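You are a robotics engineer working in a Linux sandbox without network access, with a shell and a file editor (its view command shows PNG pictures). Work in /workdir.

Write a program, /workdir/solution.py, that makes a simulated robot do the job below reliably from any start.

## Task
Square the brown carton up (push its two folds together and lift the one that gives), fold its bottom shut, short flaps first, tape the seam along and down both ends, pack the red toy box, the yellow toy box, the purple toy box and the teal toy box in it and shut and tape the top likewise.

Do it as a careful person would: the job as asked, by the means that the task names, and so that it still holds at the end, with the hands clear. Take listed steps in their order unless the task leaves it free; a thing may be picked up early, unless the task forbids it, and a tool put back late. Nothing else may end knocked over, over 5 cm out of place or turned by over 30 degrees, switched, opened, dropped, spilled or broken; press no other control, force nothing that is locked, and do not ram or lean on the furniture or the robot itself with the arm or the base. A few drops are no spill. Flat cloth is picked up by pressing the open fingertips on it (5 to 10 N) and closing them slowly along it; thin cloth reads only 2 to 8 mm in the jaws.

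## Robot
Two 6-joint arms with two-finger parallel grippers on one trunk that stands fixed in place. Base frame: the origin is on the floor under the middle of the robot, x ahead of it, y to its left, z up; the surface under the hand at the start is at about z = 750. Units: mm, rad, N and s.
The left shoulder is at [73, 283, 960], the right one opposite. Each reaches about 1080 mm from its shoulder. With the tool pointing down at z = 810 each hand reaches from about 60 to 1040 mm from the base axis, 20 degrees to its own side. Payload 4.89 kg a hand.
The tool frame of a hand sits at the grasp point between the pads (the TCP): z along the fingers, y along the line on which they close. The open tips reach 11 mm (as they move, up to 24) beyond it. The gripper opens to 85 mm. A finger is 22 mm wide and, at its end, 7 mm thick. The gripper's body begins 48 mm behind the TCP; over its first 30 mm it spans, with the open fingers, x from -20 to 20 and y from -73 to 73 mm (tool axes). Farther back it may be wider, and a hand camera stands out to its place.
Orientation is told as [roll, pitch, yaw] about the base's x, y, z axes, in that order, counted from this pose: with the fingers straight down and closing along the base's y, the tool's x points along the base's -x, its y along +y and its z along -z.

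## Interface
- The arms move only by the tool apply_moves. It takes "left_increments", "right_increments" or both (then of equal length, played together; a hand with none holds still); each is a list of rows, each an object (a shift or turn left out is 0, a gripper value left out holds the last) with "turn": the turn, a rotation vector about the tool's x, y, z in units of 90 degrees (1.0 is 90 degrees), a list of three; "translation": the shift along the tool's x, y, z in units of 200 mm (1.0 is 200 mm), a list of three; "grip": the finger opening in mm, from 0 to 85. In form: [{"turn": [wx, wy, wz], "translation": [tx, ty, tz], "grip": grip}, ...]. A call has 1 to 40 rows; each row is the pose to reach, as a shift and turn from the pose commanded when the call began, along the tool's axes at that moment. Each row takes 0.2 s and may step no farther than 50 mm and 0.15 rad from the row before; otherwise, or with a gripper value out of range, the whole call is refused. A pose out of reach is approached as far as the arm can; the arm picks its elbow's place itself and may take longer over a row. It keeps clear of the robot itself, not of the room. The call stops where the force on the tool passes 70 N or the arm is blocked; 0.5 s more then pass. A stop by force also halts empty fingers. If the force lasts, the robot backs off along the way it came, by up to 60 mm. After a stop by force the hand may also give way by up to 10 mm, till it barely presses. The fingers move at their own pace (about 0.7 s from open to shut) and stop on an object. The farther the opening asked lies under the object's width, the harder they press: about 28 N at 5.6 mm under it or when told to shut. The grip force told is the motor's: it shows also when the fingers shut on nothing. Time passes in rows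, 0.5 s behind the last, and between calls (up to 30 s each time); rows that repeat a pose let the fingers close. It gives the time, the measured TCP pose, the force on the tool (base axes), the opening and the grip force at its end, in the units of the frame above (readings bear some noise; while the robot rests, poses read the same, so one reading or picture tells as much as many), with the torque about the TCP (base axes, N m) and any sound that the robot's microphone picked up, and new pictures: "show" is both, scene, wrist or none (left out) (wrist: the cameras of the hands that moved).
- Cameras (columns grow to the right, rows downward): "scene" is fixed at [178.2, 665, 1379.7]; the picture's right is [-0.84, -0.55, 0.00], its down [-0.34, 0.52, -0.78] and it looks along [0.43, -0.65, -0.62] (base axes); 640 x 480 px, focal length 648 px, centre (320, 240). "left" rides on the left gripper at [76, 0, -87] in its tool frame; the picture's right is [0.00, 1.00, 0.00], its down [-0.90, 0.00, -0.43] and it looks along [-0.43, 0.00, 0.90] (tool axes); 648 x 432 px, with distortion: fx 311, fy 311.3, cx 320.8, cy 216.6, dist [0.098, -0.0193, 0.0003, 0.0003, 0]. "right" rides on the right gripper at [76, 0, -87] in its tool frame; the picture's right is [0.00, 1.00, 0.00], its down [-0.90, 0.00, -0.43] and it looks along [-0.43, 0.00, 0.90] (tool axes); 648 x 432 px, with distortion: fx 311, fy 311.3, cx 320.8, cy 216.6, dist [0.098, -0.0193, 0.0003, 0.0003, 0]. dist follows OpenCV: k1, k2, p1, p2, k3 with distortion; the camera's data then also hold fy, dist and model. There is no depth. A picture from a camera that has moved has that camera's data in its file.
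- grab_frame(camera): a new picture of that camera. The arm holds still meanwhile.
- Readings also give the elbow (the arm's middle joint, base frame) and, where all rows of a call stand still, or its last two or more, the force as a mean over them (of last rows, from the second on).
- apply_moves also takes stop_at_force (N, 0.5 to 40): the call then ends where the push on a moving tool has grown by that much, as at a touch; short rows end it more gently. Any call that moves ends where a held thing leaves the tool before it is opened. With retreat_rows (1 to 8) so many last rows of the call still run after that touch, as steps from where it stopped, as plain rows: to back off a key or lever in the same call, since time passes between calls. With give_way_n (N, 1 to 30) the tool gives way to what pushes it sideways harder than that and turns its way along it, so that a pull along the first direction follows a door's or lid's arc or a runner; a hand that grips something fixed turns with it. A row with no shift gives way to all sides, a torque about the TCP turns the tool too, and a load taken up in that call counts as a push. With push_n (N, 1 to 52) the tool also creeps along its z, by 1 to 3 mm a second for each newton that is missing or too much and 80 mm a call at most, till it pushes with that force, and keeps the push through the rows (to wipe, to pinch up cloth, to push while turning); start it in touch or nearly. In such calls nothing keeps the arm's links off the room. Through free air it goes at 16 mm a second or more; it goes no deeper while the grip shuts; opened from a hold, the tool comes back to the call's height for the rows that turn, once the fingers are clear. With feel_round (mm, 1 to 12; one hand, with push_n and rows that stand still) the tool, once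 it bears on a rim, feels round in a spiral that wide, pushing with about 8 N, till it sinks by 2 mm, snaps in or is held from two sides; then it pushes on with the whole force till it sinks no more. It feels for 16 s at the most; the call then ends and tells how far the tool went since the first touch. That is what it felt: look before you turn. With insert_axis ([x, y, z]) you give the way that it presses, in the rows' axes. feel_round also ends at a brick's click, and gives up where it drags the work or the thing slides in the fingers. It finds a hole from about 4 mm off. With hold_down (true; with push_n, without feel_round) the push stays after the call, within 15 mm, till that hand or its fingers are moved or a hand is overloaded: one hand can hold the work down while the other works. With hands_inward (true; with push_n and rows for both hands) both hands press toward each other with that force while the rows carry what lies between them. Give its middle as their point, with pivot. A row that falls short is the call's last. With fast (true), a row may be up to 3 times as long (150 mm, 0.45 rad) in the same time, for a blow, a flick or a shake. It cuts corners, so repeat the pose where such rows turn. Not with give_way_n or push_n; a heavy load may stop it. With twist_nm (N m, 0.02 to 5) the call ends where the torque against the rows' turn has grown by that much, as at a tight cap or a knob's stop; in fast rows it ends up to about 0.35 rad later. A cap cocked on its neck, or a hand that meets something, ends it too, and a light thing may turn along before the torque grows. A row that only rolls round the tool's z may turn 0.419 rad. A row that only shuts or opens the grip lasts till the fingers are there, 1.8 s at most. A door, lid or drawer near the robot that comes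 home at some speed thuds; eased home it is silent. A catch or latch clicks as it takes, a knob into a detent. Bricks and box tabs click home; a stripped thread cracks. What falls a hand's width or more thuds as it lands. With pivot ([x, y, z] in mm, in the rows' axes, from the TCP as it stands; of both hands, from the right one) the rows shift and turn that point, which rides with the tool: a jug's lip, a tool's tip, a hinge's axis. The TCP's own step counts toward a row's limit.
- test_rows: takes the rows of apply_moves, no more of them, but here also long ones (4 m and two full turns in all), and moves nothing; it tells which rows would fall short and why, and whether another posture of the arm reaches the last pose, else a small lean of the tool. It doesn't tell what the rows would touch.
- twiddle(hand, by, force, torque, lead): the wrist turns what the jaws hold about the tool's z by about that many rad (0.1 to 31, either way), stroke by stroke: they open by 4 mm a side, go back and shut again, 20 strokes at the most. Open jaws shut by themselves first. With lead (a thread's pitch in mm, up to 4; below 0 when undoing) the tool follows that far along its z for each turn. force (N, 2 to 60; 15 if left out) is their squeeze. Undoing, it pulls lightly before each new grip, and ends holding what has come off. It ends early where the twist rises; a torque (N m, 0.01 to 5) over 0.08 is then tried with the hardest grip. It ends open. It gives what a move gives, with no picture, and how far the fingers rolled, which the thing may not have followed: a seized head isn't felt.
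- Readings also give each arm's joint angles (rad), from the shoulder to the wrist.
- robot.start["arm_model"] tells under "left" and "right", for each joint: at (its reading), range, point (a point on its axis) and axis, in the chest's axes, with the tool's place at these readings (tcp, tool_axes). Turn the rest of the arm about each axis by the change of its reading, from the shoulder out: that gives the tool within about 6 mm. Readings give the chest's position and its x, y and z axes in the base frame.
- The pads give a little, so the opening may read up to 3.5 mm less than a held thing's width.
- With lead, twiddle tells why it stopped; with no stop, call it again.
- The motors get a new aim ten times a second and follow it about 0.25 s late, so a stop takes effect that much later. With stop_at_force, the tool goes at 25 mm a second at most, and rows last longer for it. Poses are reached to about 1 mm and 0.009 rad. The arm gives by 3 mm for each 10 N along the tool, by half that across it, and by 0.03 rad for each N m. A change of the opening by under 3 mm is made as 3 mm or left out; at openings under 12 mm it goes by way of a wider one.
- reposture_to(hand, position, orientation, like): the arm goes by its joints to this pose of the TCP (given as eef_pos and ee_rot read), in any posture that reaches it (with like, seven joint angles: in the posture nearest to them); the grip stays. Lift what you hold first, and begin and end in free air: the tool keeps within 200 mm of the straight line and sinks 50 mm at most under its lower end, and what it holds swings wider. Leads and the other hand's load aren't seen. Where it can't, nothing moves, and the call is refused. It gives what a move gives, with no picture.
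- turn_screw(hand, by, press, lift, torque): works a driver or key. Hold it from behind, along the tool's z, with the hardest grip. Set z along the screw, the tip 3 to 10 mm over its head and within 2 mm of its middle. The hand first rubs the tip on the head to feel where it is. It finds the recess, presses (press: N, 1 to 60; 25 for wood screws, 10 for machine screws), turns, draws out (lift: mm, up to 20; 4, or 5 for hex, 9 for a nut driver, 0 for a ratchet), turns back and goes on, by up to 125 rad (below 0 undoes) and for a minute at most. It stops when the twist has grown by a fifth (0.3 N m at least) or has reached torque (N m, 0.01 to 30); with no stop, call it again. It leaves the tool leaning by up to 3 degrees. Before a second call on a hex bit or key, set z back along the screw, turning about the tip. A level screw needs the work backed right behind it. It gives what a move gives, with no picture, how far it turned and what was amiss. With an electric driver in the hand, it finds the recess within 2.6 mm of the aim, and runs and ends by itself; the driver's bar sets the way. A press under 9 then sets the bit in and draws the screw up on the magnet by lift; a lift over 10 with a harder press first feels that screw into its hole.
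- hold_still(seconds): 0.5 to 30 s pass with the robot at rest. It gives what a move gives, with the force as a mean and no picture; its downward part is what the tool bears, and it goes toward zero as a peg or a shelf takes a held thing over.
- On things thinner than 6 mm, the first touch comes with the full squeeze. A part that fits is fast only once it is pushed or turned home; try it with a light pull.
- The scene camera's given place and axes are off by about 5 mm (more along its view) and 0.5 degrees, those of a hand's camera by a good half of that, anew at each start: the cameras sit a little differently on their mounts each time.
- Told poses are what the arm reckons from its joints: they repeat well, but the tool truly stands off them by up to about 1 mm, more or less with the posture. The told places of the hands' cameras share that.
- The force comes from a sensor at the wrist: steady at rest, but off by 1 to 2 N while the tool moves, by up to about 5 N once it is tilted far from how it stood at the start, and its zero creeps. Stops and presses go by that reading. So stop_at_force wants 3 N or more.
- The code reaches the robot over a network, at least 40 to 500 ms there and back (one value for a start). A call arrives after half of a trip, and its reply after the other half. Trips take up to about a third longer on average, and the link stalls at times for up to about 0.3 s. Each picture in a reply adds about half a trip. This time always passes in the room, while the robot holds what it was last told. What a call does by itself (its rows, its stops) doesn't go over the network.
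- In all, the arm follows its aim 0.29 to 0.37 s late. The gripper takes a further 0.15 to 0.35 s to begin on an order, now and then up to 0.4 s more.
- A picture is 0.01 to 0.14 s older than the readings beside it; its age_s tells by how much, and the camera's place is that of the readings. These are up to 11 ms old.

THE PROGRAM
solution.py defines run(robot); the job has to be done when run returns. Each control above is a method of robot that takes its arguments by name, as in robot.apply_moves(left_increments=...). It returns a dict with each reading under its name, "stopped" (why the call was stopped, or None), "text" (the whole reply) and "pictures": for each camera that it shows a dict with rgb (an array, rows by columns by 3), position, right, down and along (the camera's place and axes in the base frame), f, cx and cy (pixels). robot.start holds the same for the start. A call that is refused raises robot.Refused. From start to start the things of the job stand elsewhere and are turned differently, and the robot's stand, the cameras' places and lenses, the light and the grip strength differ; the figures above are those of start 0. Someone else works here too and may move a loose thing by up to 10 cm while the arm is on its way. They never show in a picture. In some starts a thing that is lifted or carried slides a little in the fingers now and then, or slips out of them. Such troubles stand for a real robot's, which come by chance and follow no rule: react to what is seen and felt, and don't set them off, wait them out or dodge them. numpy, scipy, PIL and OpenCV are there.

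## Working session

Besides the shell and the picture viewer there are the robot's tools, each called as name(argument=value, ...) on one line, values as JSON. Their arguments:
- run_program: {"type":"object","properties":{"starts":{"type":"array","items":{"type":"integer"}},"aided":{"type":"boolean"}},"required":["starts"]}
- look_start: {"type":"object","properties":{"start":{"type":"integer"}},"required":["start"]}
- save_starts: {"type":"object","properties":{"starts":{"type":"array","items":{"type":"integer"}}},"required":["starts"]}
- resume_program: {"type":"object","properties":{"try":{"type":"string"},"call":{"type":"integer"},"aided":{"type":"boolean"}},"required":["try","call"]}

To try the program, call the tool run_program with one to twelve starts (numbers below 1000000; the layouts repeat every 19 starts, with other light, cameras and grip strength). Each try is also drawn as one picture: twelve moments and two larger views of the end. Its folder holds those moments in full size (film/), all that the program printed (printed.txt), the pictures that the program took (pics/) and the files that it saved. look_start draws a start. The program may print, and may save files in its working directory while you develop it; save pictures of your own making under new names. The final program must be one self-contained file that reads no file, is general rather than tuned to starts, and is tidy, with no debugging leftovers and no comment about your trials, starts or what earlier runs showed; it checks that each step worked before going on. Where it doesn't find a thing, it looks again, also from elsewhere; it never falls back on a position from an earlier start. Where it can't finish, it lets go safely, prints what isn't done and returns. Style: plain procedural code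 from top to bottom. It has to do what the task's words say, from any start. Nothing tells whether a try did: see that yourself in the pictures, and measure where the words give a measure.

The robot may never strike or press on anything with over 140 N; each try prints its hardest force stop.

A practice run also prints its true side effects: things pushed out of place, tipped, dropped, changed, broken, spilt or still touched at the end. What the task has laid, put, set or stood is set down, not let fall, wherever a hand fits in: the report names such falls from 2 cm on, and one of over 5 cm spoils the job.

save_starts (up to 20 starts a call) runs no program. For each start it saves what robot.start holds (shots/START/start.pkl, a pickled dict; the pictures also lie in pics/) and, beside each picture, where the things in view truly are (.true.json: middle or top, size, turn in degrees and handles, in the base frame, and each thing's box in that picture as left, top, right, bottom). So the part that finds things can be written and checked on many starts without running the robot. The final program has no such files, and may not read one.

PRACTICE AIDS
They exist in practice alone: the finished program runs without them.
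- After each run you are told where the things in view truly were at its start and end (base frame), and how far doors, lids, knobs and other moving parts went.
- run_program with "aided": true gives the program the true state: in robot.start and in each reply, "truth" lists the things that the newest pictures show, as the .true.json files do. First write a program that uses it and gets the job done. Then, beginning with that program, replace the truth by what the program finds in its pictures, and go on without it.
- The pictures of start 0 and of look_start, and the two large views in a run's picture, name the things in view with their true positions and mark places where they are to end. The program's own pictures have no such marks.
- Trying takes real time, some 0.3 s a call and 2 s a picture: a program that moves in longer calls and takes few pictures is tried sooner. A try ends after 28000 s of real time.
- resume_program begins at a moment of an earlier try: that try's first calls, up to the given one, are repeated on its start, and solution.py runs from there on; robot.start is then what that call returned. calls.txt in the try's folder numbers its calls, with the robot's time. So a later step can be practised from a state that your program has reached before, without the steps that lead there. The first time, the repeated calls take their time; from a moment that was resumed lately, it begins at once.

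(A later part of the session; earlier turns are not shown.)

```bash
cd /workdir; cat src/a_geo.py
```

```text
"""Square up a flat carton, tape its bottom, pack four toy boxes and tape its top.

Lengths are in mm and angles in degrees. Poses are 4 x 4 matrices in the base frame.
The carton's frame sits in the middle of its walls: x along the seam, from the left
end to the right one, y away from the robot, z up.
"""
import itertools
import re
from functools import partial

import cv2
import numpy as np
from scipy.optimize import minimize
from scipy.spatial import ConvexHull
from scipy.spatial.distance import cdist
from scipy.spatial.transform import Rotation

HANDS = ("left", "right")
X, Y, Z = np.eye(3)
TABLE = 750.0
TOOL_DOWN = np.diag([-1.0, 1.0, -1.0])
TOYS = ("red", "yellow", "purple", "teal")
NAMES = {"flat": "flat carton", "gun": "tape gun", "leaflet": "leaflet", **{toy: toy + " toy box" for toy in TOYS}}

state = {}


class Trouble(Exception):
    """A step did not work."""


# ---------------------------------------------------------------- geometry

def vec(*parts):
    return np.array(parts, float)


def unit(v):
    return np.asarray(v, float) / np.linalg.norm(v)


def cos(angle):
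    return np.cos(np.radians(angle))


def sin(angle):
    return np.sin(np.radians(angle))


def heading(angle):
    return vec(cos(angle), sin(angle), 0)


def bearing(v):
    return np.degrees(np.arctan2(v[1], v[0]))


def rot(axis, angle):
    return Rotation.from_rotvec(unit(axis) * np.radians(angle)).as_matrix()


def pose(point=(0, 0, 0), axes=np.eye(3)):
    result = np.eye(4)
    result[:3, :3] = axes
    result[:3, 3] = point
    return result


def placed(x, y, z, yaw):
    return pose((x, y, z), rot(Z, yaw))


def axes_from(z, x):
    """Axes with the given z, and with x as near to the given one as can be."""
    z = unit(z)
    x = unit(x - z * (x @ z))
    return np.column_stack([x, np.cross(z, x), z])


def shifted(start, shift):
    return pose(start[:3, 3] + shift, start[:3, :3])


def carried(frame, points):
    return np.asarray(points, float) @ frame[:3, :3].T + frame[:3, 3]


def apart(a, b):
    """Distance and angle between two poses."""
    angle = Rotation.from_matrix(a[:3, :3].T @ b[:3, :3]).magnitude()
    return np.linalg.norm(b[:3, 3] - a[:3, 3]), np.degrees(angle)


def between(a, b, part):
    turn = Rotation.from_matrix(a[:3, :3].T @ b[:3, :3]).as_rotvec()
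    axes = a[:3, :3] @ Rotation.from_rotvec(part * turn).as_matrix()
    return pose(a[:3, 3] + part * (b[:3, 3] - a[:3, 3]), axes)


def leaning(toward, tilt, camera):
    """Axes of a tool that points down, its wrist tilted toward one side."""
    return axes_from(-Z * cos(tilt) - toward * sin(tilt), camera)


def tip_reach(opening):
    return np.sqrt(57.0 ** 2 - (opening / 2 - 6) ** 2) - 32.8


def touching(point, normal, axes, opening=0, finger=0):
    """Tool pose in which a fingertip meets a surface; finger -1 or 1 names one of the open pair."""
    half = vec(11, 3.5 if finger else 7, 0)
    middle = vec(0, finger * (opening / 2 + 3.5), tip_reach(opening))
    return pose(point - axes @ (middle - half * np.clip(4 * normal @ axes, -1, 1)), axes)


# ---------------------------------------------------------------- moving

def measured(hand):
    reply = state["reply"]
    return pose(reply[hand + "_eef_pos"], Rotation.from_euler("xyz", reply[hand + "_ee_rot"]).as_matrix() @ TOOL_DOWN)


def force(hand):
    reply = state["reply"]
    return np.array(reply.get(hand + "_mean force") or reply[hand + "_contact_force"], float)


def opening(hand):
    return state["reply"][hand + "_grip_width"]


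def rows_through(ways, step, turn):
    """Cuts the hands' lists of poses into short rows that keep in step with each other."""
    legs = max(len(way) for way in ways.values())
    ways = {hand: [state[hand]] + way + way[-1:] * (legs - len(way)) for hand, way in ways.items()}
    rows = []
    for leg in range(legs):
        spans = [apart(way[leg], way[leg + 1]) for way in ways.values()]
        count = max(1, int(np.ceil(max(max(d / step, a / turn) for d, a in spans) - 1e-6)))
        for i in range(1, count + 1):
            rows.append({hand: between(way[leg], way[leg + 1], i / count) for hand, way in ways.items()})
    return rows


def increment(hand, target, grip):
    change = np.linalg.inv(state[hand]) @ target
    row = {"translation": (change[:3, 3] / 200).tolist(),
           "turn": (Rotation.from_matrix(change[:3, :3]).as_rotvec() / (np.pi / 2)).tolist()}
    return row if grip is None else dict(row, grip=float(grip))


def move(left=None, right=None, grips=(None, None), step=40.0, turn=7.5, rest=0, gently=False, **options):
    """Leads the hands through poses, one or a list for each; gently: they are not to meet anything hard."""
    tag = options.pop("tag", "")  #D
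    if gently:
        options["stop_at_force"] = 28
    grips = dict(zip(HANDS, grips))
    ways = {}
    for hand, way in zip(HANDS, (left, right)):
        if way is not None or grips[hand] is not None:
            ways[hand] = way if isinstance(way, list) else [state[hand] if way is None else way]
    rows = rows_through(ways, step, turn)
    rows += rows[-1:] * rest
    state["views"] = None
    stops = 0
    while rows:
        count = min(len(rows), 40, int(160 / turn))
        calls = {hand + "_increments": [increment(hand, row[hand], grips[hand]) for row in rows[:count]] for hand in ways}
        reply = state["reply"] = state["robot"].apply_moves(**calls, **options)
        state["heard"] += reply["text"].partition("heard: ")[2].split("\n")[0] + " "
        state.update(rows[count - 1])
        stopped = reply["stopped"] or reply["text"].partition("out of reach")[2]
        if stopped:
            count = min(count, int((re.findall(r"row (\d+)", stopped) or [count])[0]))
            state.update({hand: measured(hand) for hand in (HANDS if "measured one" in stopped else ways)})
        report(tag, ways, count == len(rows))  #D
        check_hold()
        stops += bool(stopped)
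        short_by, hand = max((apart(state[hand], rows[count - 1][hand])[0], hand) for hand in ways)
        if "left the tool" in stopped and stops < 9:
            count -= 1
        elif reply["stopped"]:
            raise Trouble("an arm met something")
        elif short_by > 15 or stops > 4:
            state["barred"][hand].append(rows[count - 1][hand])
            raise Trouble("the %s arm does not reach its way" % hand)
        rows = rows[count:]
        if rows:
            rows = rows_through({hand: [rows[0][hand]] for hand in ways}, step, turn) + rows[1:]


def take_hold(hand, name, width, grasp):
    """Notes what the fingers have shut on; grasp: the tool in the thing's frame."""
    if abs(opening(hand) - width) > 5:
        move_hand(hand, None, grip=width + 25, rest=3, tag="missed")
        raise Trouble("the fingers missed the %s" % NAMES[name])
    state["held"] = {"hand": hand, "name": name, "width": width, "grasp": grasp, "from": state["places"].pop(name)}


def check_hold():
    held = state["held"]
    if held and opening(held["hand"]) < held["width"] - 5:
        state["held"] = None
        raise Trouble("the %s slipped out of the fingers" % NAMES[held["name"]])


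def move_hand(hand, way, grip=None, **options):
    move(**{hand: way}, grips=[grip if other == hand else None for other in HANDS], **options)


def hand_at(out):
    return "right" if out[0] > 0 else "left"


def move_at(box, out, way, **options):
    """Leads the hand at one end of the carton through poses in the carton's frame."""
    move_hand(hand_at(out), [box @ p for p in way], **options)


def move_both(frame, pairs, **options):
    """Leads both hands through pairs of poses that are given in a thing's frame."""
    move([frame @ pair[0] for pair in pairs], [frame @ pair[1] for pair in pairs], **options)


def feel(hand, start, way, push, reach):
    """Steps from a free pose along a way till the hand pushes with this force; tells how far that was."""
    move_hand(hand, start, step=15, rest=3, tag="free")
    state["free force"], depth, felt = force(hand), 0.0, 0.0
    while felt < push - 0.6:
        depth += np.clip((push - felt) * 0.3, 0.6, 3) if way[2] else np.clip((push - felt) * 1.2, 1, 5)
        if depth > reach:
            raise Trouble("the %s hand did not meet what it felt for" % hand)
        move_hand(hand, shifted(start, depth * way), rest=2, tag=None)
        felt = (state["free force"] - force(hand)) @ way
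    log("      felt %.1f at %.1f" % (felt, depth))  #D
    return depth


def raised(hand, target, height, upright=False):
    """A pose over the target, drawn toward the shoulder where the arm does not reach so far."""
    axes = axes_from(-Z, target[:3, 0]) if upright else target[:3, :3]
    result = pose(target[:3, 3] + Z * max(0, height - target[2, 3]), axes)
    while np.linalg.norm(arm_plane(hand, result)[3]) > 800:
        result = shifted(result, -8 * heading(bearing(result[:3, 3] - shoulder(hand))))
    return result


def across(hand, start, end, count, bow):
    """Poses on the way to `end` on which the last joint turns evenly; bow: they swing round the shoulder."""
    first, last = twist(hand, start), twist(hand, end)
    spokes = [(bearing(v), np.linalg.norm(v[:2])) for v in (start[:3, 3] - shoulder(hand), end[:3, 3] - shoulder(hand))]
    way = []
    for part in np.arange(1, count) / count:
        step = between(start, twisted(hand, end, first), part)
        if bow:
            angle, radius = vec(1 - part, part) @ spokes
            step[:2, 3] = (shoulder(hand) + radius * heading(angle))[:2]
        way.append(twisted(hand, step, first + part * (last - first)))
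    return way + [end]


def resting(hand):
    return pose((320, 580 if hand == "left" else -580, 1120), TOOL_DOWN)


def room_with(poses, things):
    """The room with the hands in these poses, or where they are, and with what they hold."""
    left, right = [poses.get(hand, state[hand]) for hand in HANDS]
    return room_at(left, right, things, gun_held_at(right))


def way_room(ways):
    """The least room that the arms have on these ways."""
    things = obstacles()
    return min(room_with(row, things) for row in rows_through(ways, 50, 12))


def route_to(hand, target, height, upright, detour, bow):
    """A way up, across and down; detour: it leads by the hand's place of rest."""
    if sum(apart(state[hand], target)) < 30:
        return [target]
    start, end = [raised(hand, p, height, upright) for p in (state[hand], target)]
    if detour:
        return [start] + across(hand, start, resting(hand), 2, bow) + across(hand, resting(hand), end, 2, bow) + [target]
    return [start] + across(hand, start, end, 4, bow) + [target]


def travel(left=None, right=None, height=1070, **options):
    """Takes the hands to these poses by the plainest route that leaves room."""
    targets = {hand: target for hand, target in zip(HANDS, (left, right)) if target is not None}
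    enough = min(8, way_room({hand: [state[hand]] for hand in HANDS}) - 2, room_with(targets, obstacles()) - 2)
    routes = []
    for more, upright, detours, bow in itertools.product((0, 70), (False, True), ((), ("left",), ("right",), HANDS), (False, True)):
        if set(detours) <= set(targets):
            route = {hand: route_to(hand, target, height + more, upright, hand in detours, bow) for hand, target in targets.items()}
            routes.append((way_room(route), route))
            if routes[-1][0] >= enough:
                break
    log("      route %d room %.0f of %.0f %s" % (len(routes), max(r[0] for r in routes), enough, options.get("tag"))) if len(routes) > 2 or routes[-1][0] < 8 else 0  #D
    move(**max(routes, key=lambda option: round(option[0]))[1], **options)
```

```bash
cd /workdir; cat src/b_see.py src/c_arm.py
```

```text
# ---------------------------------------------------------------- shapes

def block(low, high):
    return np.array(list(itertools.product(*zip(low, high))), float)


def disc(middle, radius):
    return np.array([middle + radius * heading(a) for a in range(0, 360, 15)])


def drum(x, y, radius):
    return np.vstack([disc(vec(x, y, z), radius) for z in (-24, 24)])


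def hinge(out):
    """Middle of the upper flap's hinge on the carton's side `out`."""
    return out * 111.5 + 47 * Z if out[0] else out * 76.5 + 50.5 * Z


def carton_shape(short, far, near, legs):
    """Walls and flaps, the upper flaps folded by these angles; legs: it stands on its other flaps."""
    parts = [] if legs else [block((-112, -77, -53), (112, 77, -50))]
    for out, angle, width in ((X, short, 71), (-X, short, 71), (Y, far, 106), (-Y, near, 106)):
        top, along = hinge(out), np.cross(Z, out)
        foot = top * vec(1, 1, -1)
        edges = [(top, foot, width + 6), (top, top + 75 * (Z * cos(angle) - out * sin(angle)), width)]
        if legs:
            edges.append((foot, foot - 75 * Z, width))
        parts += [np.array([end + side * half * along for end in (a, b) for side in (-1, 1)]) for a, b, half in edges]
    return parts


def tube_shape(angle):
    """The carton lying open on a long wall, about the middle of its walls."""
    slant = vec(77 * cos(angle), 0, 77 * sin(angle))
    ring = [-111 * X - slant, 111 * X - slant, 111 * X + slant, -111 * X + slant]
    return [np.array([p + y * Y for p in (ring[i - 1], ring[i]) for y in (-125, 125)]) for i in range(4)]


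FLAT_SHAPE = [block((-185, -125.5, 0), (185, 125.5, 7))]
TOY_SHAPE = [block((-26, -48, -20), (26, 48, 20))]
GUN_SHAPE = [disc(vec(31, 10, 27), 37), block((-153, -27, -15), (-34, -7, 15))]
TAPE_SHAPE = [drum(31, 10, 51), np.vstack([drum(139, -50, 12), drum(60, -33, 1)])]
LEAFLET_SLOPE = unit(vec(0, 136, 265))

# hue from, hue to, least saturation
COLOURS = {"red": (-18, 13, 0.25), "yellow": (39, 60, 0.36), "purple": (245, 290, 0.2), "teal": (165, 198, 0.24),
           "card": (20, 39, 0.28), "tape": (18, 38, 0.6), "print": (20, 42, 0.16)}


# ---------------------------------------------------------------- seeing

def colour_cast(image):
    """The camera's colour of the grey that fills most of a wide view."""
    level = image.sum(2) + 1
    shares = image / level[..., None]
    lit = (level > np.percentile(level, 35)) & (level < 740)
    grey = np.median(shares[lit], 0)
    for _ in range(3):
        grey = np.median(shares[lit & (np.abs(shares - grey).max(2) < 0.02)], 0)
    return 3 * grey


def view_from(picture, camera):
    lens = np.array([[picture["f"], 0, picture["cx"]], [0, picture.get("fy", picture["f"]), picture["cy"]], [0, 0, 1]])
    image = np.asarray(picture["rgb"], np.float32)
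    if picture.get("dist") is not None:
        image = cv2.undistort(image, lens, np.asarray(picture["dist"], float))
    image = cv2.GaussianBlur(image, (0, 0), 0.8)
    if camera not in state["casts"]:
        state["casts"][camera] = colour_cast(image)
    hue, saturation, value = cv2.split(cv2.cvtColor((image / state["casts"][camera]).astype(np.float32), cv2.COLOR_RGB2HSV))
    value /= np.percentile(value, 70)
    axes = np.column_stack([picture["right"], picture["down"], picture["along"]])
    place = pose(picture["position"], axes) @ pose(state["mounts"].get(camera, np.zeros(3)))
    hidden = (value < 0.12) | ((value < 0.5) & (saturation < 0.25))
    return {"camera": place, "lens": lens, "hue": (hue + 60) % 360 - 60, "saturation": saturation, "value": value, "seen": ~hidden}


def grab(camera):
    return view_from(state["robot"].grab_frame(camera=camera)["pictures"][camera], camera)


def pixels(view, points):
    rays = (points - view["camera"][:3, 3]) @ view["camera"][:3, :3] @ view["lens"].T
    return rays[..., :2] / np.maximum(rays[..., 2:], 10)


def point_at(view, pixel, height):
    ray = view["camera"][:3, :3] @ np.linalg.solve(view["lens"], [*pixel, 1])
    return view["camera"][:3, 3] + ray * (height - view["camera"][2, 3]) / min(ray[2], -0.05)


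def coloured(view, colour, glare=False):
    """A colour's mask; glare: what is washed out by the light counts too."""
    low, high, pale = COLOURS[colour]
    mask = (view["hue"] > low) & (view["hue"] < high) & (view["saturation"] > pale * (0.42 if glare else 1))
    return (mask & view["seen"]).astype(np.uint8)


def patches(view, colour, glare):
    """A colour's mask, with the print on the toy boxes filled in, and the middles of its largest patches."""
    mask = coloured(view, colour, glare)
    mask &= cv2.dilate(cv2.erode(mask, np.ones((2, 2), np.uint8)), np.ones((3, 3), np.uint8))
    count, labels, stats, middles = cv2.connectedComponentsWithStats(cv2.dilate(mask, np.ones((5, 5), np.uint8)))
    largest = [i for i in 1 + np.argsort(-stats[1:, cv2.CC_STAT_AREA])[:4] if stats[i, cv2.CC_STAT_AREA] > 150]
    if colour in TOYS:
        for i in largest:
            cv2.fillConvexPoly(mask, cv2.convexHull(cv2.findNonZero(mask * (labels == i))), 1)
    return mask, [middles[i] for i in largest]


def outline(view, frame, shape, corner, size):
    canvas = np.zeros(size[::-1], np.uint8)
    for part in shape:
        points = np.clip(pixels(view, carried(frame, part)) - corner, -2000, 2000)
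        cv2.fillConvexPoly(canvas, cv2.convexHull(np.round(points * 16).astype(np.int32)), 255, cv2.LINE_AA, 4)
    return canvas


def match(view, mask, frame, shape):
    """How well a shape covers the mask, from 0 to 1; what is hidden or out of the picture counts a little against it."""
    edge = 200
    size = (mask.shape[1] + 2 * edge, mask.shape[0] + 2 * edge)
    drawn = outline(view, frame, shape, (-edge, -edge), size) > 127
    inside = drawn[edge:-edge, edge:-edge]
    ring = cv2.dilate(inside.astype(np.uint8), np.ones((13, 13), np.uint8)) > 0
    shown = (inside & view["seen"]).sum()
    return (inside & (mask > 0)).sum() / (shown + (ring & ~inside & (mask > 0)).sum() + 0.6 * (drawn.sum() - shown) + 1)


def support(sights, frame, shape):
    """The pixels of the masks that a shape covers, less the others that it covers."""
    return sum(np.sum((outline(view, frame, shape, (0, 0), mask.shape[::-1]) > 127) * (2.0 * mask - view["seen"])) for view, mask in sights)


def fit(sights, model, start, steps):
    """Adjusts a model's numbers till its outline lies on the masks; sights: (view, mask) pairs.

    model(numbers) gives a frame and a shape. Tells the match and the numbers.
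    """
    frame, shape = model(start)
    windows = []
    for view, mask in sights:
        spots = pixels(view, carried(frame, np.vstack(shape)))
        limit = np.array(mask.shape[::-1])
        low = np.clip(spots.min(0) - 60, 0, limit - 2).astype(int)
        high = np.clip(spots.max(0) + 60, low + 2, limit).astype(int)
        weights = cv2.GaussianBlur((2.0 * mask - 1) * (view["seen"] | (mask > 0)), (0, 0), 1.2).astype(np.float32)
        windows.append((view, low, tuple(high - low), weights[low[1]:high[1], low[0]:high[0]].copy()))

    def cost(numbers):
        drawing = model(numbers)
        return -sum(float(np.vdot(outline(view, *drawing, low, size), weights)) for view, low, size, weights in windows)

    for scale in (1, 0.3):
        simplex = start + np.vstack([np.zeros(len(steps)), scale * np.diag(steps)])
        start = minimize(cost, start, method="Nelder-Mead", options={"initial_simplex": simplex, "xatol": 0.05, "fatol": 1e9, "maxfev": 250}).x
    return np.mean([match(view, mask, *model(start)) for view, mask in sights]), start


def refine(sights, frame, shape):
    """Shifts and turns a shape on the table till it fits; tells the match and the frame."""
    def model(numbers):
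        return placed(*numbers[:2], frame[2, 3], numbers[2]), shape

    quality, numbers = fit(sights, model, np.r_[frame[:2, 3], bearing(frame[:3, 0])], (12, 12, 6))
    return quality, model(numbers)[0]


def find(view, colour, shape, height, yaws, anchor=np.zeros(3)):
    """The best place of a shape in a view, as (match, frame); anchor: the middle of its largest patch of colour."""
    best = (0.0, None)
    for glare in (False, True):
        mask, middles = patches(view, colour, glare)
        for middle in middles:
            point = point_at(view, middle, height + anchor[2])
            guesses = [placed(*(point - rot(Z, yaw) @ anchor)[:2], height, yaw) for yaw in yaws]
            quality, frame = refine([(view, mask)], max(guesses, key=lambda guess: match(view, mask, guess, shape)), shape)
            if quality > best[0] and 100 < frame[0, 3] < 1200 and abs(frame[1, 3]) < 900:
                best = (quality, frame)
        if best[0] > 0.94:
            break
    return best


def find_flat(view):
    return find(view, "card", FLAT_SHAPE, TABLE, range(-165, -10, 15))


def find_toy(view, colour):
    return find(view, colour, TOY_SHAPE, TABLE + 20, range(0, 180, 15))


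def find_gun(view):
    return find(view, "red", GUN_SHAPE, TABLE + 29, range(-180, 180, 15), vec(31, 10, 27))


def find_leaflet(views):
    """The leaflet's frame, from its two rows of four brown drawings on white."""
    def on_sheet(spots):
        return np.array([x * X - 96 * Y + up * LEAFLET_SLOPE for x, up in spots])

    columns = (-156, -52, 52, 156)
    drawn = on_sheet([(x + dx, up) for x in columns for dx in (-25, 0, 25) for up in (55, 85, 190, 215, 235)])
    blank = on_sheet([(x, up) for x in range(-200, 201, 25) for up in (15, 140, 280)]
                     + [(x, up) for x in (-206, 206) for up in range(40, 260, 25)])

    def best_of(xs, ys, yaws, blur):
        maps = [np.pad(cv2.GaussianBlur(coloured(view, "print") * 1.0, (0, 0), blur), 1) for view in views]
        places = np.array([(x, y, TABLE) for x in xs for y in ys])
        results = []
        for yaw in yaws:
            score = 0
            for view, brown in zip(views, maps):
                for spots, weight in ((drawn, 1), (blank, -1.5)):
                    at = np.round(pixels(view, places[:, None] + spots @ rot(Z, yaw).T)).astype(int) + 1
                    score += weight * brown[at[..., 1].clip(0, brown.shape[0] - 1), at[..., 0].clip(0, brown.shape[1] - 1)].mean(1)
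            results.append((score.max(), *places[score.argmax(), :2], yaw))
        return max(results)

    _, x, y, yaw = best_of(range(500, 1150, 15), range(-500, 400, 15), range(-140, -9, 7), 3)
    near = np.arange(-18, 19, 3)
    quality, x, y, yaw = best_of(x + near, y + near, yaw + near / 3, 1.5)
    return quality, placed(x, y, TABLE, yaw)


def viewing(point, toward, tilt, distance):
    """The pose in which a hand's camera sees a point, well clear of the fingers, from this side and this far off."""
    axes = leaning(toward, tilt - 20, toward)
    return pose(point + distance * (toward * sin(tilt) + Z * cos(tilt)) - axes @ vec(76, 0, -87), axes)


# ---------------------------------------------------------------- room for the arms

def balls(start, end, radius, count):
    return np.c_[np.linspace(start, end, count), np.full(count, radius)]


def moved_balls(frame, spheres):
    return np.c_[carried(frame, spheres[:, :3]), spheres[:, 3]]


def gap(a, b):
    return (cdist(a[:, :3], b[:, :3]) - a[:, 3:] - b[:, 3]).min()


def gap_to_block(spheres, frame, half):
    beyond = np.abs((spheres[:, :3] - frame[:3, 3]) @ frame[:3, :3]) - half
    return (np.linalg.norm(np.maximum(beyond, 0), axis=1) + np.minimum(beyond.max(1), 0) - spheres[:, 3]).min()


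HAND_BALLS = np.array([(0, side * y, z, r) for y, z, r in ((20, 0, 16), (40, -25, 20), (52, -65, 22), (20, -62, 24)) for side in (-1, 1)]
                      + [(0, 0, -112, 40), (0, 0, -145, 41), (-42, 0, -100, 25), (82, 0, -101, 27), (54, 0, -117, 22)], float)
GUN_BALLS = np.vstack([balls((139, -50, -16), (139, -50, 16), 14, 3), balls((-140, -17, 0), (-40, -17, 0), 20, 5),
                       [np.r_[vec(31, 10, 0) + 26 * heading(a), 33] for a in range(0, 360, 60)], [(100, -25, 0, 26)]])


def shoulder(hand):
    return vec(60, 420 if hand == "left" else -420, 960)


def arm_plane(hand, tool):
    """An arm's wrist, its way toward the other arm, its link before the wrist and its span from the shoulder to that link."""
    side, wrist = -1 if hand == "left" else 1, carried(tool, -242 * Z)
    offset = wrist - shoulder(hand)
    swing = bearing(offset) - side * np.degrees(np.arcsin(min(1, 134 / np.linalg.norm(offset[:2]))))
    ahead, inward = heading(swing), heading(swing + 90 * side)
    link = unit(np.cross(inward, tool[:3, 2])) * -side
    return wrist, inward, link, ahead * ((offset - 100 * link) @ ahead) + Z * (offset - 100 * link)[2]


def twist(hand, tool):
    """The angle of the arm's last joint."""
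    return bearing(-arm_plane(hand, tool)[2] @ tool[:3, :3])


def twisted(hand, tool, angle):
    return tool @ pose(axes=rot(Z, twist(hand, tool) - angle))


def arm_at(hand, tool, load=None):
    """The arm as a heap of balls, and the room (in mm, or the like) that it has to its limits and to the robot."""
    base = shoulder(hand)
    wrist, inward, link, reach = arm_plane(hand, tool)
    knuckle, span = wrist - 100 * link, np.linalg.norm(reach)
    bend = np.degrees(np.arccos(np.clip((span ** 2 - 425 ** 2 - 392 ** 2) / (2 * 425 * 392), -1, 1)))
    lift = np.degrees(np.arctan2(392 * sin(bend), 425 + 392 * cos(bend))) * np.sign(base[1])
    elbow = base + 425 * rot(inward, lift) @ unit(reach)
    upper = np.vstack([balls(base + 138 * inward, elbow + 138 * inward, 56, 9), balls(base - 140 * Z, base, 65, 3)])
    upper[0, 3] = 100
    fore = np.vstack([balls(elbow + 120 * inward, elbow, 58, 3), balls(elbow, knuckle - 127 * inward, 43, 9),
                      balls(knuckle - 142 * inward, knuckle, 52, 4)])
    end = np.vstack([balls(knuckle, wrist, 48, 3), balls(wrist, wrist + 105 * tool[:3, 2], 42, 3), moved_balls(tool, HAND_BALLS)]
                    + ([] if load is None else [load]))
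    free = np.vstack([fore, end])
    mast = (np.hypot(free[:, 0] + 20, free[:, 1]) - free[:, 3] - 75).min()
    sideways = np.degrees(np.arcsin(min(1, abs(tool[:3, 2] @ inward))))
    limits = [(158 - bend) * 6, 815 - span, np.linalg.norm((wrist - base)[:2]) - 150,
              (80 - sideways) * 5, (170 - abs(bearing(-link @ tool[:3, :3]))) * 4]
    barred = [sum(apart(tool, failed)) - 50 for failed in state["barred"][hand]]
    state["why"] = dict(zip("own mast elbow far axis side roll barred".split(), [gap(end, upper), mast, *limits, min(barred + [99])]))  #D
    return np.vstack([upper, free]), min(gap(end, upper), mast, *limits, *barred)


def room_at(left, right, things, gun=None):
    """The least room that the arms have in these poses; things: (frame, half size) of what stands about."""
    a, room_a = arm_at("left", left)
    why = {"L" + k: v for k, v in state["why"].items()}  #D
    b, room_b = arm_at("right", right, None if gun is None else moved_balls(gun, GUN_BALLS))
    why.update({"R" + k: v for k, v in state["why"].items()}, arms=gap(a, b))  #D
    both = np.vstack([a[12:], b[12:]])
    why.update({"thing%d" % i: gap_to_block(both, *t) + 10 for i, t in enumerate(things)}); state["why"] = min(why, key=why.get)  #D
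    return min([room_a, room_b, gap(a, b)] + [gap_to_block(both, *thing) + 10 for thing in things])
```

```bash
cd /workdir; cat src/d_act.py
```

```text
# ---------------------------------------------------------------- squaring up

SLIDE = 140.0


def top_fold(angle):
    """Where the right fold is, seen from the left one, when the short walls stand at this angle."""
    return vec(220 + 150 * cos(angle), 0, 2 + 150 * sin(angle))


def backstop(shift, angle=0):
    tilt = max(0, angle - 68)
    axes = leaning(-X, tilt, -X)
    return pose(vec(shift - 1, 0, 2 + 22 * sin(tilt)) - axes @ vec(-11, 0, 24), axes)


def fold_pusher(angle, squeeze=0, lift=0):
    fold = top_fold(angle)
    slope = np.degrees(np.arctan2(fold[2], fold[0])) + lift
    point = vec(-1, 0, 3) + (np.linalg.norm(fold) + 2 - squeeze) * vec(cos(slope), 0, sin(slope))
    axes = leaning(-X, slope, X)
    return pose(point - axes @ vec(-11, 0, 19), axes)


def corner_fork(angle, shift, rise=0):
    """The half open fingers set astride the upper right corner."""
    axes = leaning(X, min(25, (180 - angle) * 0.3), -Y)
    back = 45 * cos(25) + 45 * sin(25) * np.tan(np.radians(np.clip(90 - angle, 0, 25)))
    point = top_fold(angle) + vec(shift - back, 0, 1 + rise)
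    return pose(point - axes @ vec(0, -np.sign(axes[0, 1]) * 22.5, tip_reach(45)), axes)


def on_flat(height):
    """Both hands with their shut fingertips over the flat carton's walls."""
    return [touching(vec(side * 110, 0, height), Z, leaning(-Y, 15, -Y)) for side in (-1, 1)]


def drag_flat(start, end):
    """Slides the flat carton over the table under the fingertips."""
    travel(*[start @ p for p in on_flat(50)], grips=(0, 0), tag="over flat"); audit()  #D
    pair = [shifted(p, -feel(hand, start @ p, -Z, 10, 22) * Z) for hand, p in zip(HANDS, on_flat(17))]
    move(*[[between(start, end, part) @ p for part in np.linspace(0, 1, 8)] for p in pair], step=10, turn=3, rest=2, tag="drag")
    move_both(end, [on_flat(60)], step=15, tag="up")


def pop_open(fold):
    """Pushes the two folds together, lifts the right one and creases the tube; fold: the left fold's frame."""
    left, right = shifted(backstop(0), -7 * X), shifted(fold_pusher(0), 7 * X)
    travel(fold @ shifted(left, 50 * Z), fold @ shifted(right, 50 * Z), grips=(0, 0), tag="over folds"); audit()  #D
    move_both(fold, [(left, right)], step=8, gently=True, tag="down")
    move_both(fold, [(backstop(0), fold_pusher(0, 6))], step=4, tag="in")
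    lifts = [fold_pusher(2, 8, 4), fold_pusher(2, 20, 8.5), fold_pusher(2, 22, 10), fold_pusher(45)]
    move(right=[fold @ p for p in lifts], step=4, tag="pop")
    angles = (52, 60, 68, 75, 82, 90, 80, 68, 55, 42, 28)
    move_both(fold, [(backstop(0, a), fold_pusher(a)) for a in angles], step=14, tag="crease")
    move_both(fold, [(shifted(backstop(0), shift * vec(-1, 0, 1)), shifted(fold_pusher(28), shift))
                     for shift in (8 * X, vec(8, 0, 70))], tag="off")


def bend_square(fold, start):
    """Bends the tube over to the left from this angle, so far that it springs back to square."""
    stop = shifted(backstop(0, start), -7 * X)
    travel(fold @ shifted(stop, 70 * Z), fold @ corner_fork(start, 14, 70), grips=(0, 45), tag="fork over"); audit()  #D
    move_both(fold, [(stop, corner_fork(start, 14)), (backstop(0, start), corner_fork(start, 0))], step=10, gently=True, tag="fork")
    pairs = []
    for angle in np.linspace(start, 104, 11)[1:]:
        shift = min(SLIDE, 160 * (cos(start) - cos(angle)))
        pairs.append((backstop(shift, angle), corner_fork(angle, shift, np.interp(angle, (75, 90), (1, -1)))))
    move_both(fold, pairs, step=8, tag="to 104")
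    away = shifted(pairs[-1][0], vec(-40, 0, 45))
    move(left=[fold @ away, fold @ shifted(away, vec(-130, 0, 160))], step=25, tag="left away")
    move(right=[fold @ corner_fork(a, shift, -1) for a in (110, 116, 122, 127, 131, 133)], step=8, rest=2, tag="over")
    back = [corner_fork(a, shift, 4 + (133 - a) / 4) for a in (133, 122, 111, 100, 90)]
    move(right=[fold @ p for p in back + [corner_fork(90, shift + 30, 90)]], step=10, tag="back")


# ---------------------------------------------------------------- turning the carton

def clamp(roll, half):
    """Both hands with a fingertip on the middle of each end wall, rolled about the seam's direction."""
    turn = pose(axes=rot(X, -roll))
    return [turn @ touching(side * half * X, side * X, leaning(side * X, 47, -Y)) for side in (-1, 1)]


def beside(roll):
    return [shifted(p, 50 * Z) for p in clamp(roll, 148)]


def turn_carton(start, end, first_roll, last_roll):
    """Carries the carton between the fingertips; a quarter roll brings its near side to the top."""
    travel(*[start @ p for p in beside(first_roll)], grips=(0, 0), tag="beside"); audit()  #D
    move_both(start, [clamp(first_roll, 135), clamp(first_roll, 119)], step=12, gently=True, tag="near")
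    move_both(start, [clamp(first_roll, 109)], step=4, rest=2, tag="squeeze")
    ways = [[], []]
    for part in np.linspace(0, 1, 10):
        frame = between(start, end, part)
        angle = part * (last_roll - first_roll)
        if last_roll != first_roll:
            frame[2, 3] = TABLE + (start[2, 3] - TABLE) * cos(angle) + (end[2, 3] - TABLE) * sin(angle)
        for way, p in zip(ways, clamp(first_roll + angle, 109)):
            way.append(shifted(frame, 10 * Z) @ p)
    move(*ways, step=15, turn=5, tag="turn")
    move_both(shifted(end, -1 * Z), [clamp(last_roll, 109)], step=4, rest=2, tag="set down")
    move_both(end, [clamp(last_roll, 118)], step=5, tag="loose")
    move_both(end, [clamp(last_roll, 135), beside(last_roll)], step=25, tag="free")


# ---------------------------------------------------------------- folding the flaps

def flap_axes(out, angle):
    """The way from hinge to edge and the outer normal of the flap on the side `out`, folded by angle."""
    return Z * cos(angle) - out * sin(angle), out * cos(angle) + Z * sin(angle)


def on_short_flap(out, angle, clear=0):
    along, normal = flap_axes(out, angle)
    return touching(hinge(out) + 15 * Y + 44 * along + (1.5 + clear) * normal, normal, leaning(out, 25, -Y))


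def on_both_short_flaps(out, angle, clear=0):
    """An open hand: one finger folds the flap on the side `out`, the other comes down on the opposite one."""
    along, normal = flap_axes(out, angle)
    return touching(hinge(out) - 36 * Y + 65.5 * along + (1.5 + clear) * normal, normal, leaning(X, 0, -Y), 85, -out[0])


def on_long_flap(out, side, angle, above=0):
    """Shut fingers that come from the end `out`, on the edge of the far flap (side 1) or the near one (-1).

    Bearing down there, they keep the light carton from sliding.
    """
    along, normal = flap_axes(side * Y, angle)
    point = hinge(side * Y) + 45 * out + 75 * along + 1.5 * normal + above * Z
    return touching(point, flap_axes(side * Y, 65)[1], rot(X, -25 * side) @ leaning(out, 22, -Y))


def near_end(box):
    """The end whose hand has the longer way to the far flap, and so takes the near one."""
    return X if box[0, 0] > 0 else -X


def fold_long_flap(box, out, side, first_angle, last_angle):
    """Finds a flap's edge by touch and folds the flap in."""
    above = 9 - feel(hand_at(out), box @ on_long_flap(out, side, first_angle, 9), -Z, 6, 19)
    way = [on_long_flap(out, side, a, np.interp(a, (20, 60), (above, 0))) for a in np.linspace(first_angle, last_angle, 14)]
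    move_at(box, out, way, step=7, rest=2, gently=True, tag="fold")


def let_go_of_flap(box, out, side):
    way = [on_long_flap(out, side, a) for a in (70, 55, 40)] + [on_long_flap(out, side, 30, 70)]
    move_at(box, out, way, step=12, tag="let go")


def fold_flaps(box):
    """Folds both short flaps in, then both long ones, which keep the short ones down."""
    travel(*[box @ shifted(on_short_flap(out, 0, 16), 60 * Z) for out in (-X, X)], grips=(0, 0), tag="over short"); audit()  #D
    steps = [(0, 16)] + [(angle, 0) for angle in np.linspace(0, 90, 10)]
    move_both(box, [[on_short_flap(out, *step) for out in (-X, X)] for step in steps], step=10, rest=2, gently=True, tag="short")
    out = near_end(box)
    move_at(box, out, [on_short_flap(out, a) for a in (70, 50, 35)] + [shifted(on_short_flap(out, 35), 70 * Z)], step=15, tag="up")
    move_at(box, out, [shifted(on_both_short_flaps(out, 45, 10), 45 * Z)], grip=85, step=20, rest=4, tag="open")
    way = [on_both_short_flaps(out, 45, 10)] + [on_both_short_flaps(out, a) for a in (45, 60, 70, 80, 92)]
    move_at(box, out, way, step=10, rest=2, gently=True, tag="both")
    move_at(box, -out, [shifted(on_short_flap(-out, 90), 115 * Z - 50 * out), on_long_flap(-out, 1, 0, 40)], step=20, tag="to far")
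    fold_long_flap(box, -out, 1, 0, 60)
    move_at(box, out, [shifted(on_both_short_flaps(out, 90), 115 * Z + 20 * out)], step=15, tag="up")
    move_at(box, out, [on_long_flap(out, -1, 0, 40)], grip=0, step=15, tag="to near")
    move_at(box, -out, [on_long_flap(-out, 1, a) for a in (70, 80, 87)], step=7, rest=2, gently=True, tag="far")
    let_go_of_flap(box, -out, 1)
    fold_long_flap(box, out, -1, 0, 87)
    let_go_of_flap(box, out, -1)


def fold_last_flap(box, side, angle):
    """Folds one long flap in while the other keeps the short ones down."""
    out = -side * near_end(box)
    travel(**{hand_at(out): box @ on_long_flap(out, side, angle, 40), hand_at(-out): resting(hand_at(-out))}, grips=(0, 0), tag="to flap")
    fold_long_flap(box, out, side, angle, 87)
    let_go_of_flap(box, out, side)


# ---------------------------------------------------------------- taping

ROLLER, NOSE, HANDLE = vec(139, -50, 0), vec(151, 0, -26), vec(-50, -17, -14)
PINCH = vec(-8, 0, 21)
LID = 53.0


def gun_grasp(tilt, spot=HANDLE):
    """The tool in the gun's frame, leaning back. The gun's weight turns it in the jaws to a tilt of 42."""
    axes = leaning(-X, tilt, -X)
    return pose(spot - axes @ PINCH, axes)


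def gun_tilt(place):
    """How far the hand can lean back over the gun, which may lie close to the shoulder."""
    return max(range(35, -15, -7), key=lambda tilt: min(0, arm_at("right", place @ gun_grasp(tilt))[1]))


def lifting_way(place, spot=HANDLE):
    """The hand's way up from the gun's place: the nose stays on the table while the gun turns in the jaws."""
    tilt = gun_tilt(place)
    way = [place @ pose(NOSE, rot(Y, angle)) @ pose(-NOSE) @ gun_grasp(tilt + angle, spot) for angle in np.linspace(0, 42 - tilt, 6)]
    return way + [shifted(way[-1], 45 * Z)]


def gun_at(along, height, angle):
    """The gun with its roller at this place of the seam; angle: of the handle over the way it goes."""
    forward = -vec(cos(angle), 0, sin(angle))
    axes = np.column_stack([forward, np.cross(Y, forward), Y])
    return pose(vec(along, 0, LID + height) - axes @ ROLLER, axes)


def on_lid(along, across, height, side):
    """The open left hand on the long flaps, its wrist leaning toward this bearing."""
    return touching(vec(along, across, LID + height), Z, leaning(heading(side), 32, heading(side)), 85)


def best_hold(box, ahead):
    """The left hand's place on the lid, ahead of the gun or behind it, that leaves most room: (room, pose)."""
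    if ahead:
        holds = [on_lid(68, 0, 0, side) for side in (210, 330)]
        checks = [((-160, 65, 88), vec(0, -200, 70)), ((-150, -62, 88), 65 * Z), ((-150, -62, 88), 0 * Z), ((-105, 22, 88), 15 * Z)]
    else:
        holds = [on_lid(along, -20, 0, side) for along, side in ((0, 210), (-40, 250), (-40, 290))]
        checks = [((0, 12, 65), vec(0, -150, 30)), ((100, 12, 42), 25 * Z), ((136, -12, 22), 0 * Z),
                  ((120, -64, 22), 0 * Z), ((120, -64, 50), 0 * Z), ((150, -64, 55), 0 * Z)]
    things = obstacles(without="gun")
    rooms = [min(room_at(box @ shifted(hold, shift), gun_pose(box, *place), things, box @ gun_at(*place))
                 for place, shift in checks) for hold in holds]
    return max(rooms), holds[np.argmax(rooms)]


def holds_gun():
    return state["held"] is not None and state["held"]["name"] == "gun"


def gun_hold():
    return state["held"]["grasp"] if holds_gun() else gun_grasp(42)


def gun_pose(box, *place):
    return box @ gun_at(*place) @ gun_hold()


def gun_held_at(tool):
    return tool @ np.linalg.inv(gun_hold()) if holds_gun() else None


def take_gun():
    """Takes the gun by its handle and lifts it."""
    way = lifting_way(locate("gun", "right"))
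    travel(right=shifted(way[0], 90 * Z), grips=(None, 55), tag="over gun")
    check_in_place("gun", "right", "red", GUN_SHAPE)
    move(right=way[0], step=15, gently=True, tag="down")
    move(grips=(None, 0), rest=5, tag="shut")
    take_hold("right", "gun", 21, gun_grasp(42))
    state["held"]["from"] = state.setdefault("gun's place", state["held"]["from"])
    move(right=way[1:], step=8, tag="lift"); true_grasp()  #D


def turn_in_jaws(tilt):
    """Leans the right hand back from this tilt while the left keeps the gun level; its weight alone may not turn it."""
    gun = placed(480, 30, 1210, 90)
    finger = gun @ touching(vec(48, 10, 29), Z, leaning(X, 25, Y))
    travel(shifted(finger, 50 * Z), gun @ gun_grasp(tilt), height=1210, grips=(0, None), step=30, turn=6, tag="to level")
    move(left=finger, step=10, gently=True, tag="on gun")
    move(right=[gun @ gun_grasp(angle) for angle in np.linspace(tilt, 42, 6)], turn=4, rest=2, gently=True, tag="lean"); true_grasp()  #D
    move(left=shifted(finger, vec(0, 80, 50)), step=20, tag="off gun")


def put_back():
    """Sets what is held down where it was taken from."""
    held = state["held"]
    hand, place = held["hand"], held["from"]
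    way = lifting_way(place, carried(held["grasp"], PINCH)) if holds_gun() else [place @ held["grasp"]]
    near = shifted(way[0], 18 * Z)
    way = [p for p in way[::-1] if p[2, 3] > near[2, 3]] or [shifted(near, 40 * Z)]
    travel(**{HANDS[hand == "left"]: resting(HANDS[hand == "left"])}, tag="other away")
    travel(**{hand: way[0]}, height=1130, step=25, turn=6, tag="over place"); true_grasp()  #D
    move_hand(hand, way, step=8, gently=True, tag="lower")
    feel(hand, near, -Z, 7, 36)
    state["held"], state["places"][held["name"]] = None, place
    move_hand(hand, None, grip=held["width"] + 25, rest=4, tag="open")
    move_hand(hand, shifted(state[hand], 120 * Z), step=20, tag="up")


def roll(box, places, inward, push, depth):
    """Rolls the tape on through these places, keeping up the push; tells how deep the gun is led for that."""
    inward = box[:3, :3] @ inward
    for place in places:
        move(right=shifted(gun_pose(box, *place), depth * inward), step=8, turn=4, rest=2, tag=None)
        felt = (state["free force"] - force("right")) @ inward
        log("     ", np.round(place).tolist(), "d %.1f F" % depth, (force("right") - state["free force"]) @ box[:3, :3], "w%.1f" % opening("right"))  #D
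        if felt < 1:
            raise Trouble("the roller lost touch with the carton")
        depth += np.clip((push - felt) * (0.5 if inward[2] < -0.5 else 1.0), -4, 4)
    return depth


def tape_seam(box):
    """Lays one strip: up the first end, along the seam and down the other end, and cuts it."""
    ahead, behind = best_hold(box, True)[1], best_hold(box, False)[1]
    travel(box @ shifted(ahead, vec(0, -200, 70)), tag="left waits")
    move(right=[gun_pose(box, -160, 65, 88), gun_pose(box, -150, -62, 88)], step=25, turn=6, tag="beside"); true_grasp(); audit()  #D
    move(left=box @ shifted(ahead, 65 * Z), step=25, tag="left over")
    move(left=box @ shifted(ahead, -11 * Z), step=8, rest=2, gently=True, tag="straddle")
    state["heard"] = ""
    depth = feel("right", gun_pose(box, -137, -64, 88), box[:3, 0], 4.5, 36) - 14
    first = roll(box, [(-123, height, 88) for height in (-52, -38, -24, -10)], X, 5.3, depth) - 123
    if "rip" not in state["heard"]:
        raise Trouble("the tape did not catch")
    move(right=[gun_pose(box, first, 4, 88), gun_pose(box, first - 5, 26, 88)], step=8, tag="corner")
    slid = feel("right", gun_pose(box, -100, 26, 88), -Z, 10, 28) - 12
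    state["held"]["grasp"] = shifted(gun_hold(), slid * X)
    away = vec(0, -150, 30)
    move(left=[box @ shifted(*p) for p in ((ahead, 18 * Z), (ahead, away), (behind, away))], step=15, tag="left off")
    depth = roll(box, [(along, 14, 65 - 0.23 * along) for along in range(-80, 1, 20)], -Z, 8.5, 0)
    depth = roll(box, [(along, 14, 65 - 0.23 * along) for along in range(20, 101, 20)], -Z, 7, depth)
    move(left=box @ shifted(behind, 25 * Z), step=20, tag="left on")
    move(left=box @ shifted(behind, -11 * Z), step=8, rest=2, gently=True, tag="straddle")
    move(right=[gun_pose(box, 112, 14 - depth, 42), gun_pose(box, 136, 16 - depth, 22)], step=6, turn=4, tag="corner")
    depth = feel("right", gun_pose(box, 136, -12, 22), -box[:3, 0], 5.5, 32) - 13
    depth = roll(box, [(123, height, 22) for height in (-24, -35, -46, -56)], -X, 5.5, depth)
    state["heard"] = ""
    for angle in (28, 34, 39, 43, 46, 49, 52, 55):
        depth = roll(box, [(123, -56, angle)], -X, 4.5, depth)
        if "snap" in state["heard"]:
            break
    move(right=[gun_pose(box, 150, -56, angle), gun_pose(box, 170, 60, angle)], step=15, tag="off"); true_grasp()  #D
    move(left=[box @ shifted(behind, 25 * Z), box @ shifted(behind, vec(0, -150, 70))], step=15, tag="clear")


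# ---------------------------------------------------------------- packing

def toy_grasp(side):
    """The tool in a toy box's frame: off its middle, so that the camera finds room in the carton."""
    return pose(vec(0, side * 20, 10), leaning(X, 0, side * Y))


def in_carton(along, height, end):
    """The tool in the carton, with the toy box toward one end and this high over the floor."""
    return pose(vec(end * along, 0, height - 17), leaning(X, 0, -end * X))


def best_grasp(colour, box):
    """The side from which the left hand has most room to take a toy box, as (room, side)."""
    things = obstacles(without=colour, box=box)[1:]
    return max((room_at(state["places"][colour] @ toy_grasp(side), resting("right"), things), side) for side in (-1, 1))


def take_toy(colour, box):
    toy = locate(colour, "left")
    side = best_grasp(colour, box)[1]
    grasp = toy @ toy_grasp(side)
    travel(shifted(grasp, 70 * Z), grips=(72, None), tag="over toy")
    check_in_place(colour, "left", colour, TOY_SHAPE)
    move(grasp, step=12, gently=True, tag="down")
    move(grips=(45, None), rest=5, tag="shut")
    take_hold("left", colour, 51, toy_grasp(side))
    move(shifted(grasp, 30 * Z), step=10, rest=3, tag="lift")


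def stow_toy(box, count):
    end, floor = (-1, 1)[count % 2], 40 * (count // 2)
    travel(box @ in_carton(0, 195, end), height=985, tag="over carton"); audit()  #D
    move([box @ in_carton(0, 105, end), box @ in_carton(33, 95, end), box @ in_carton(33, floor + 10, end)], step=8, gently=True, tag="in")
    feel("left", state["left"], -Z, 6, 20)
    state["held"] = None
    move(grips=(62, None), rest=4, tag="open")
    move([box @ in_carton(33, 195, end)], step=15, tag="out")
```

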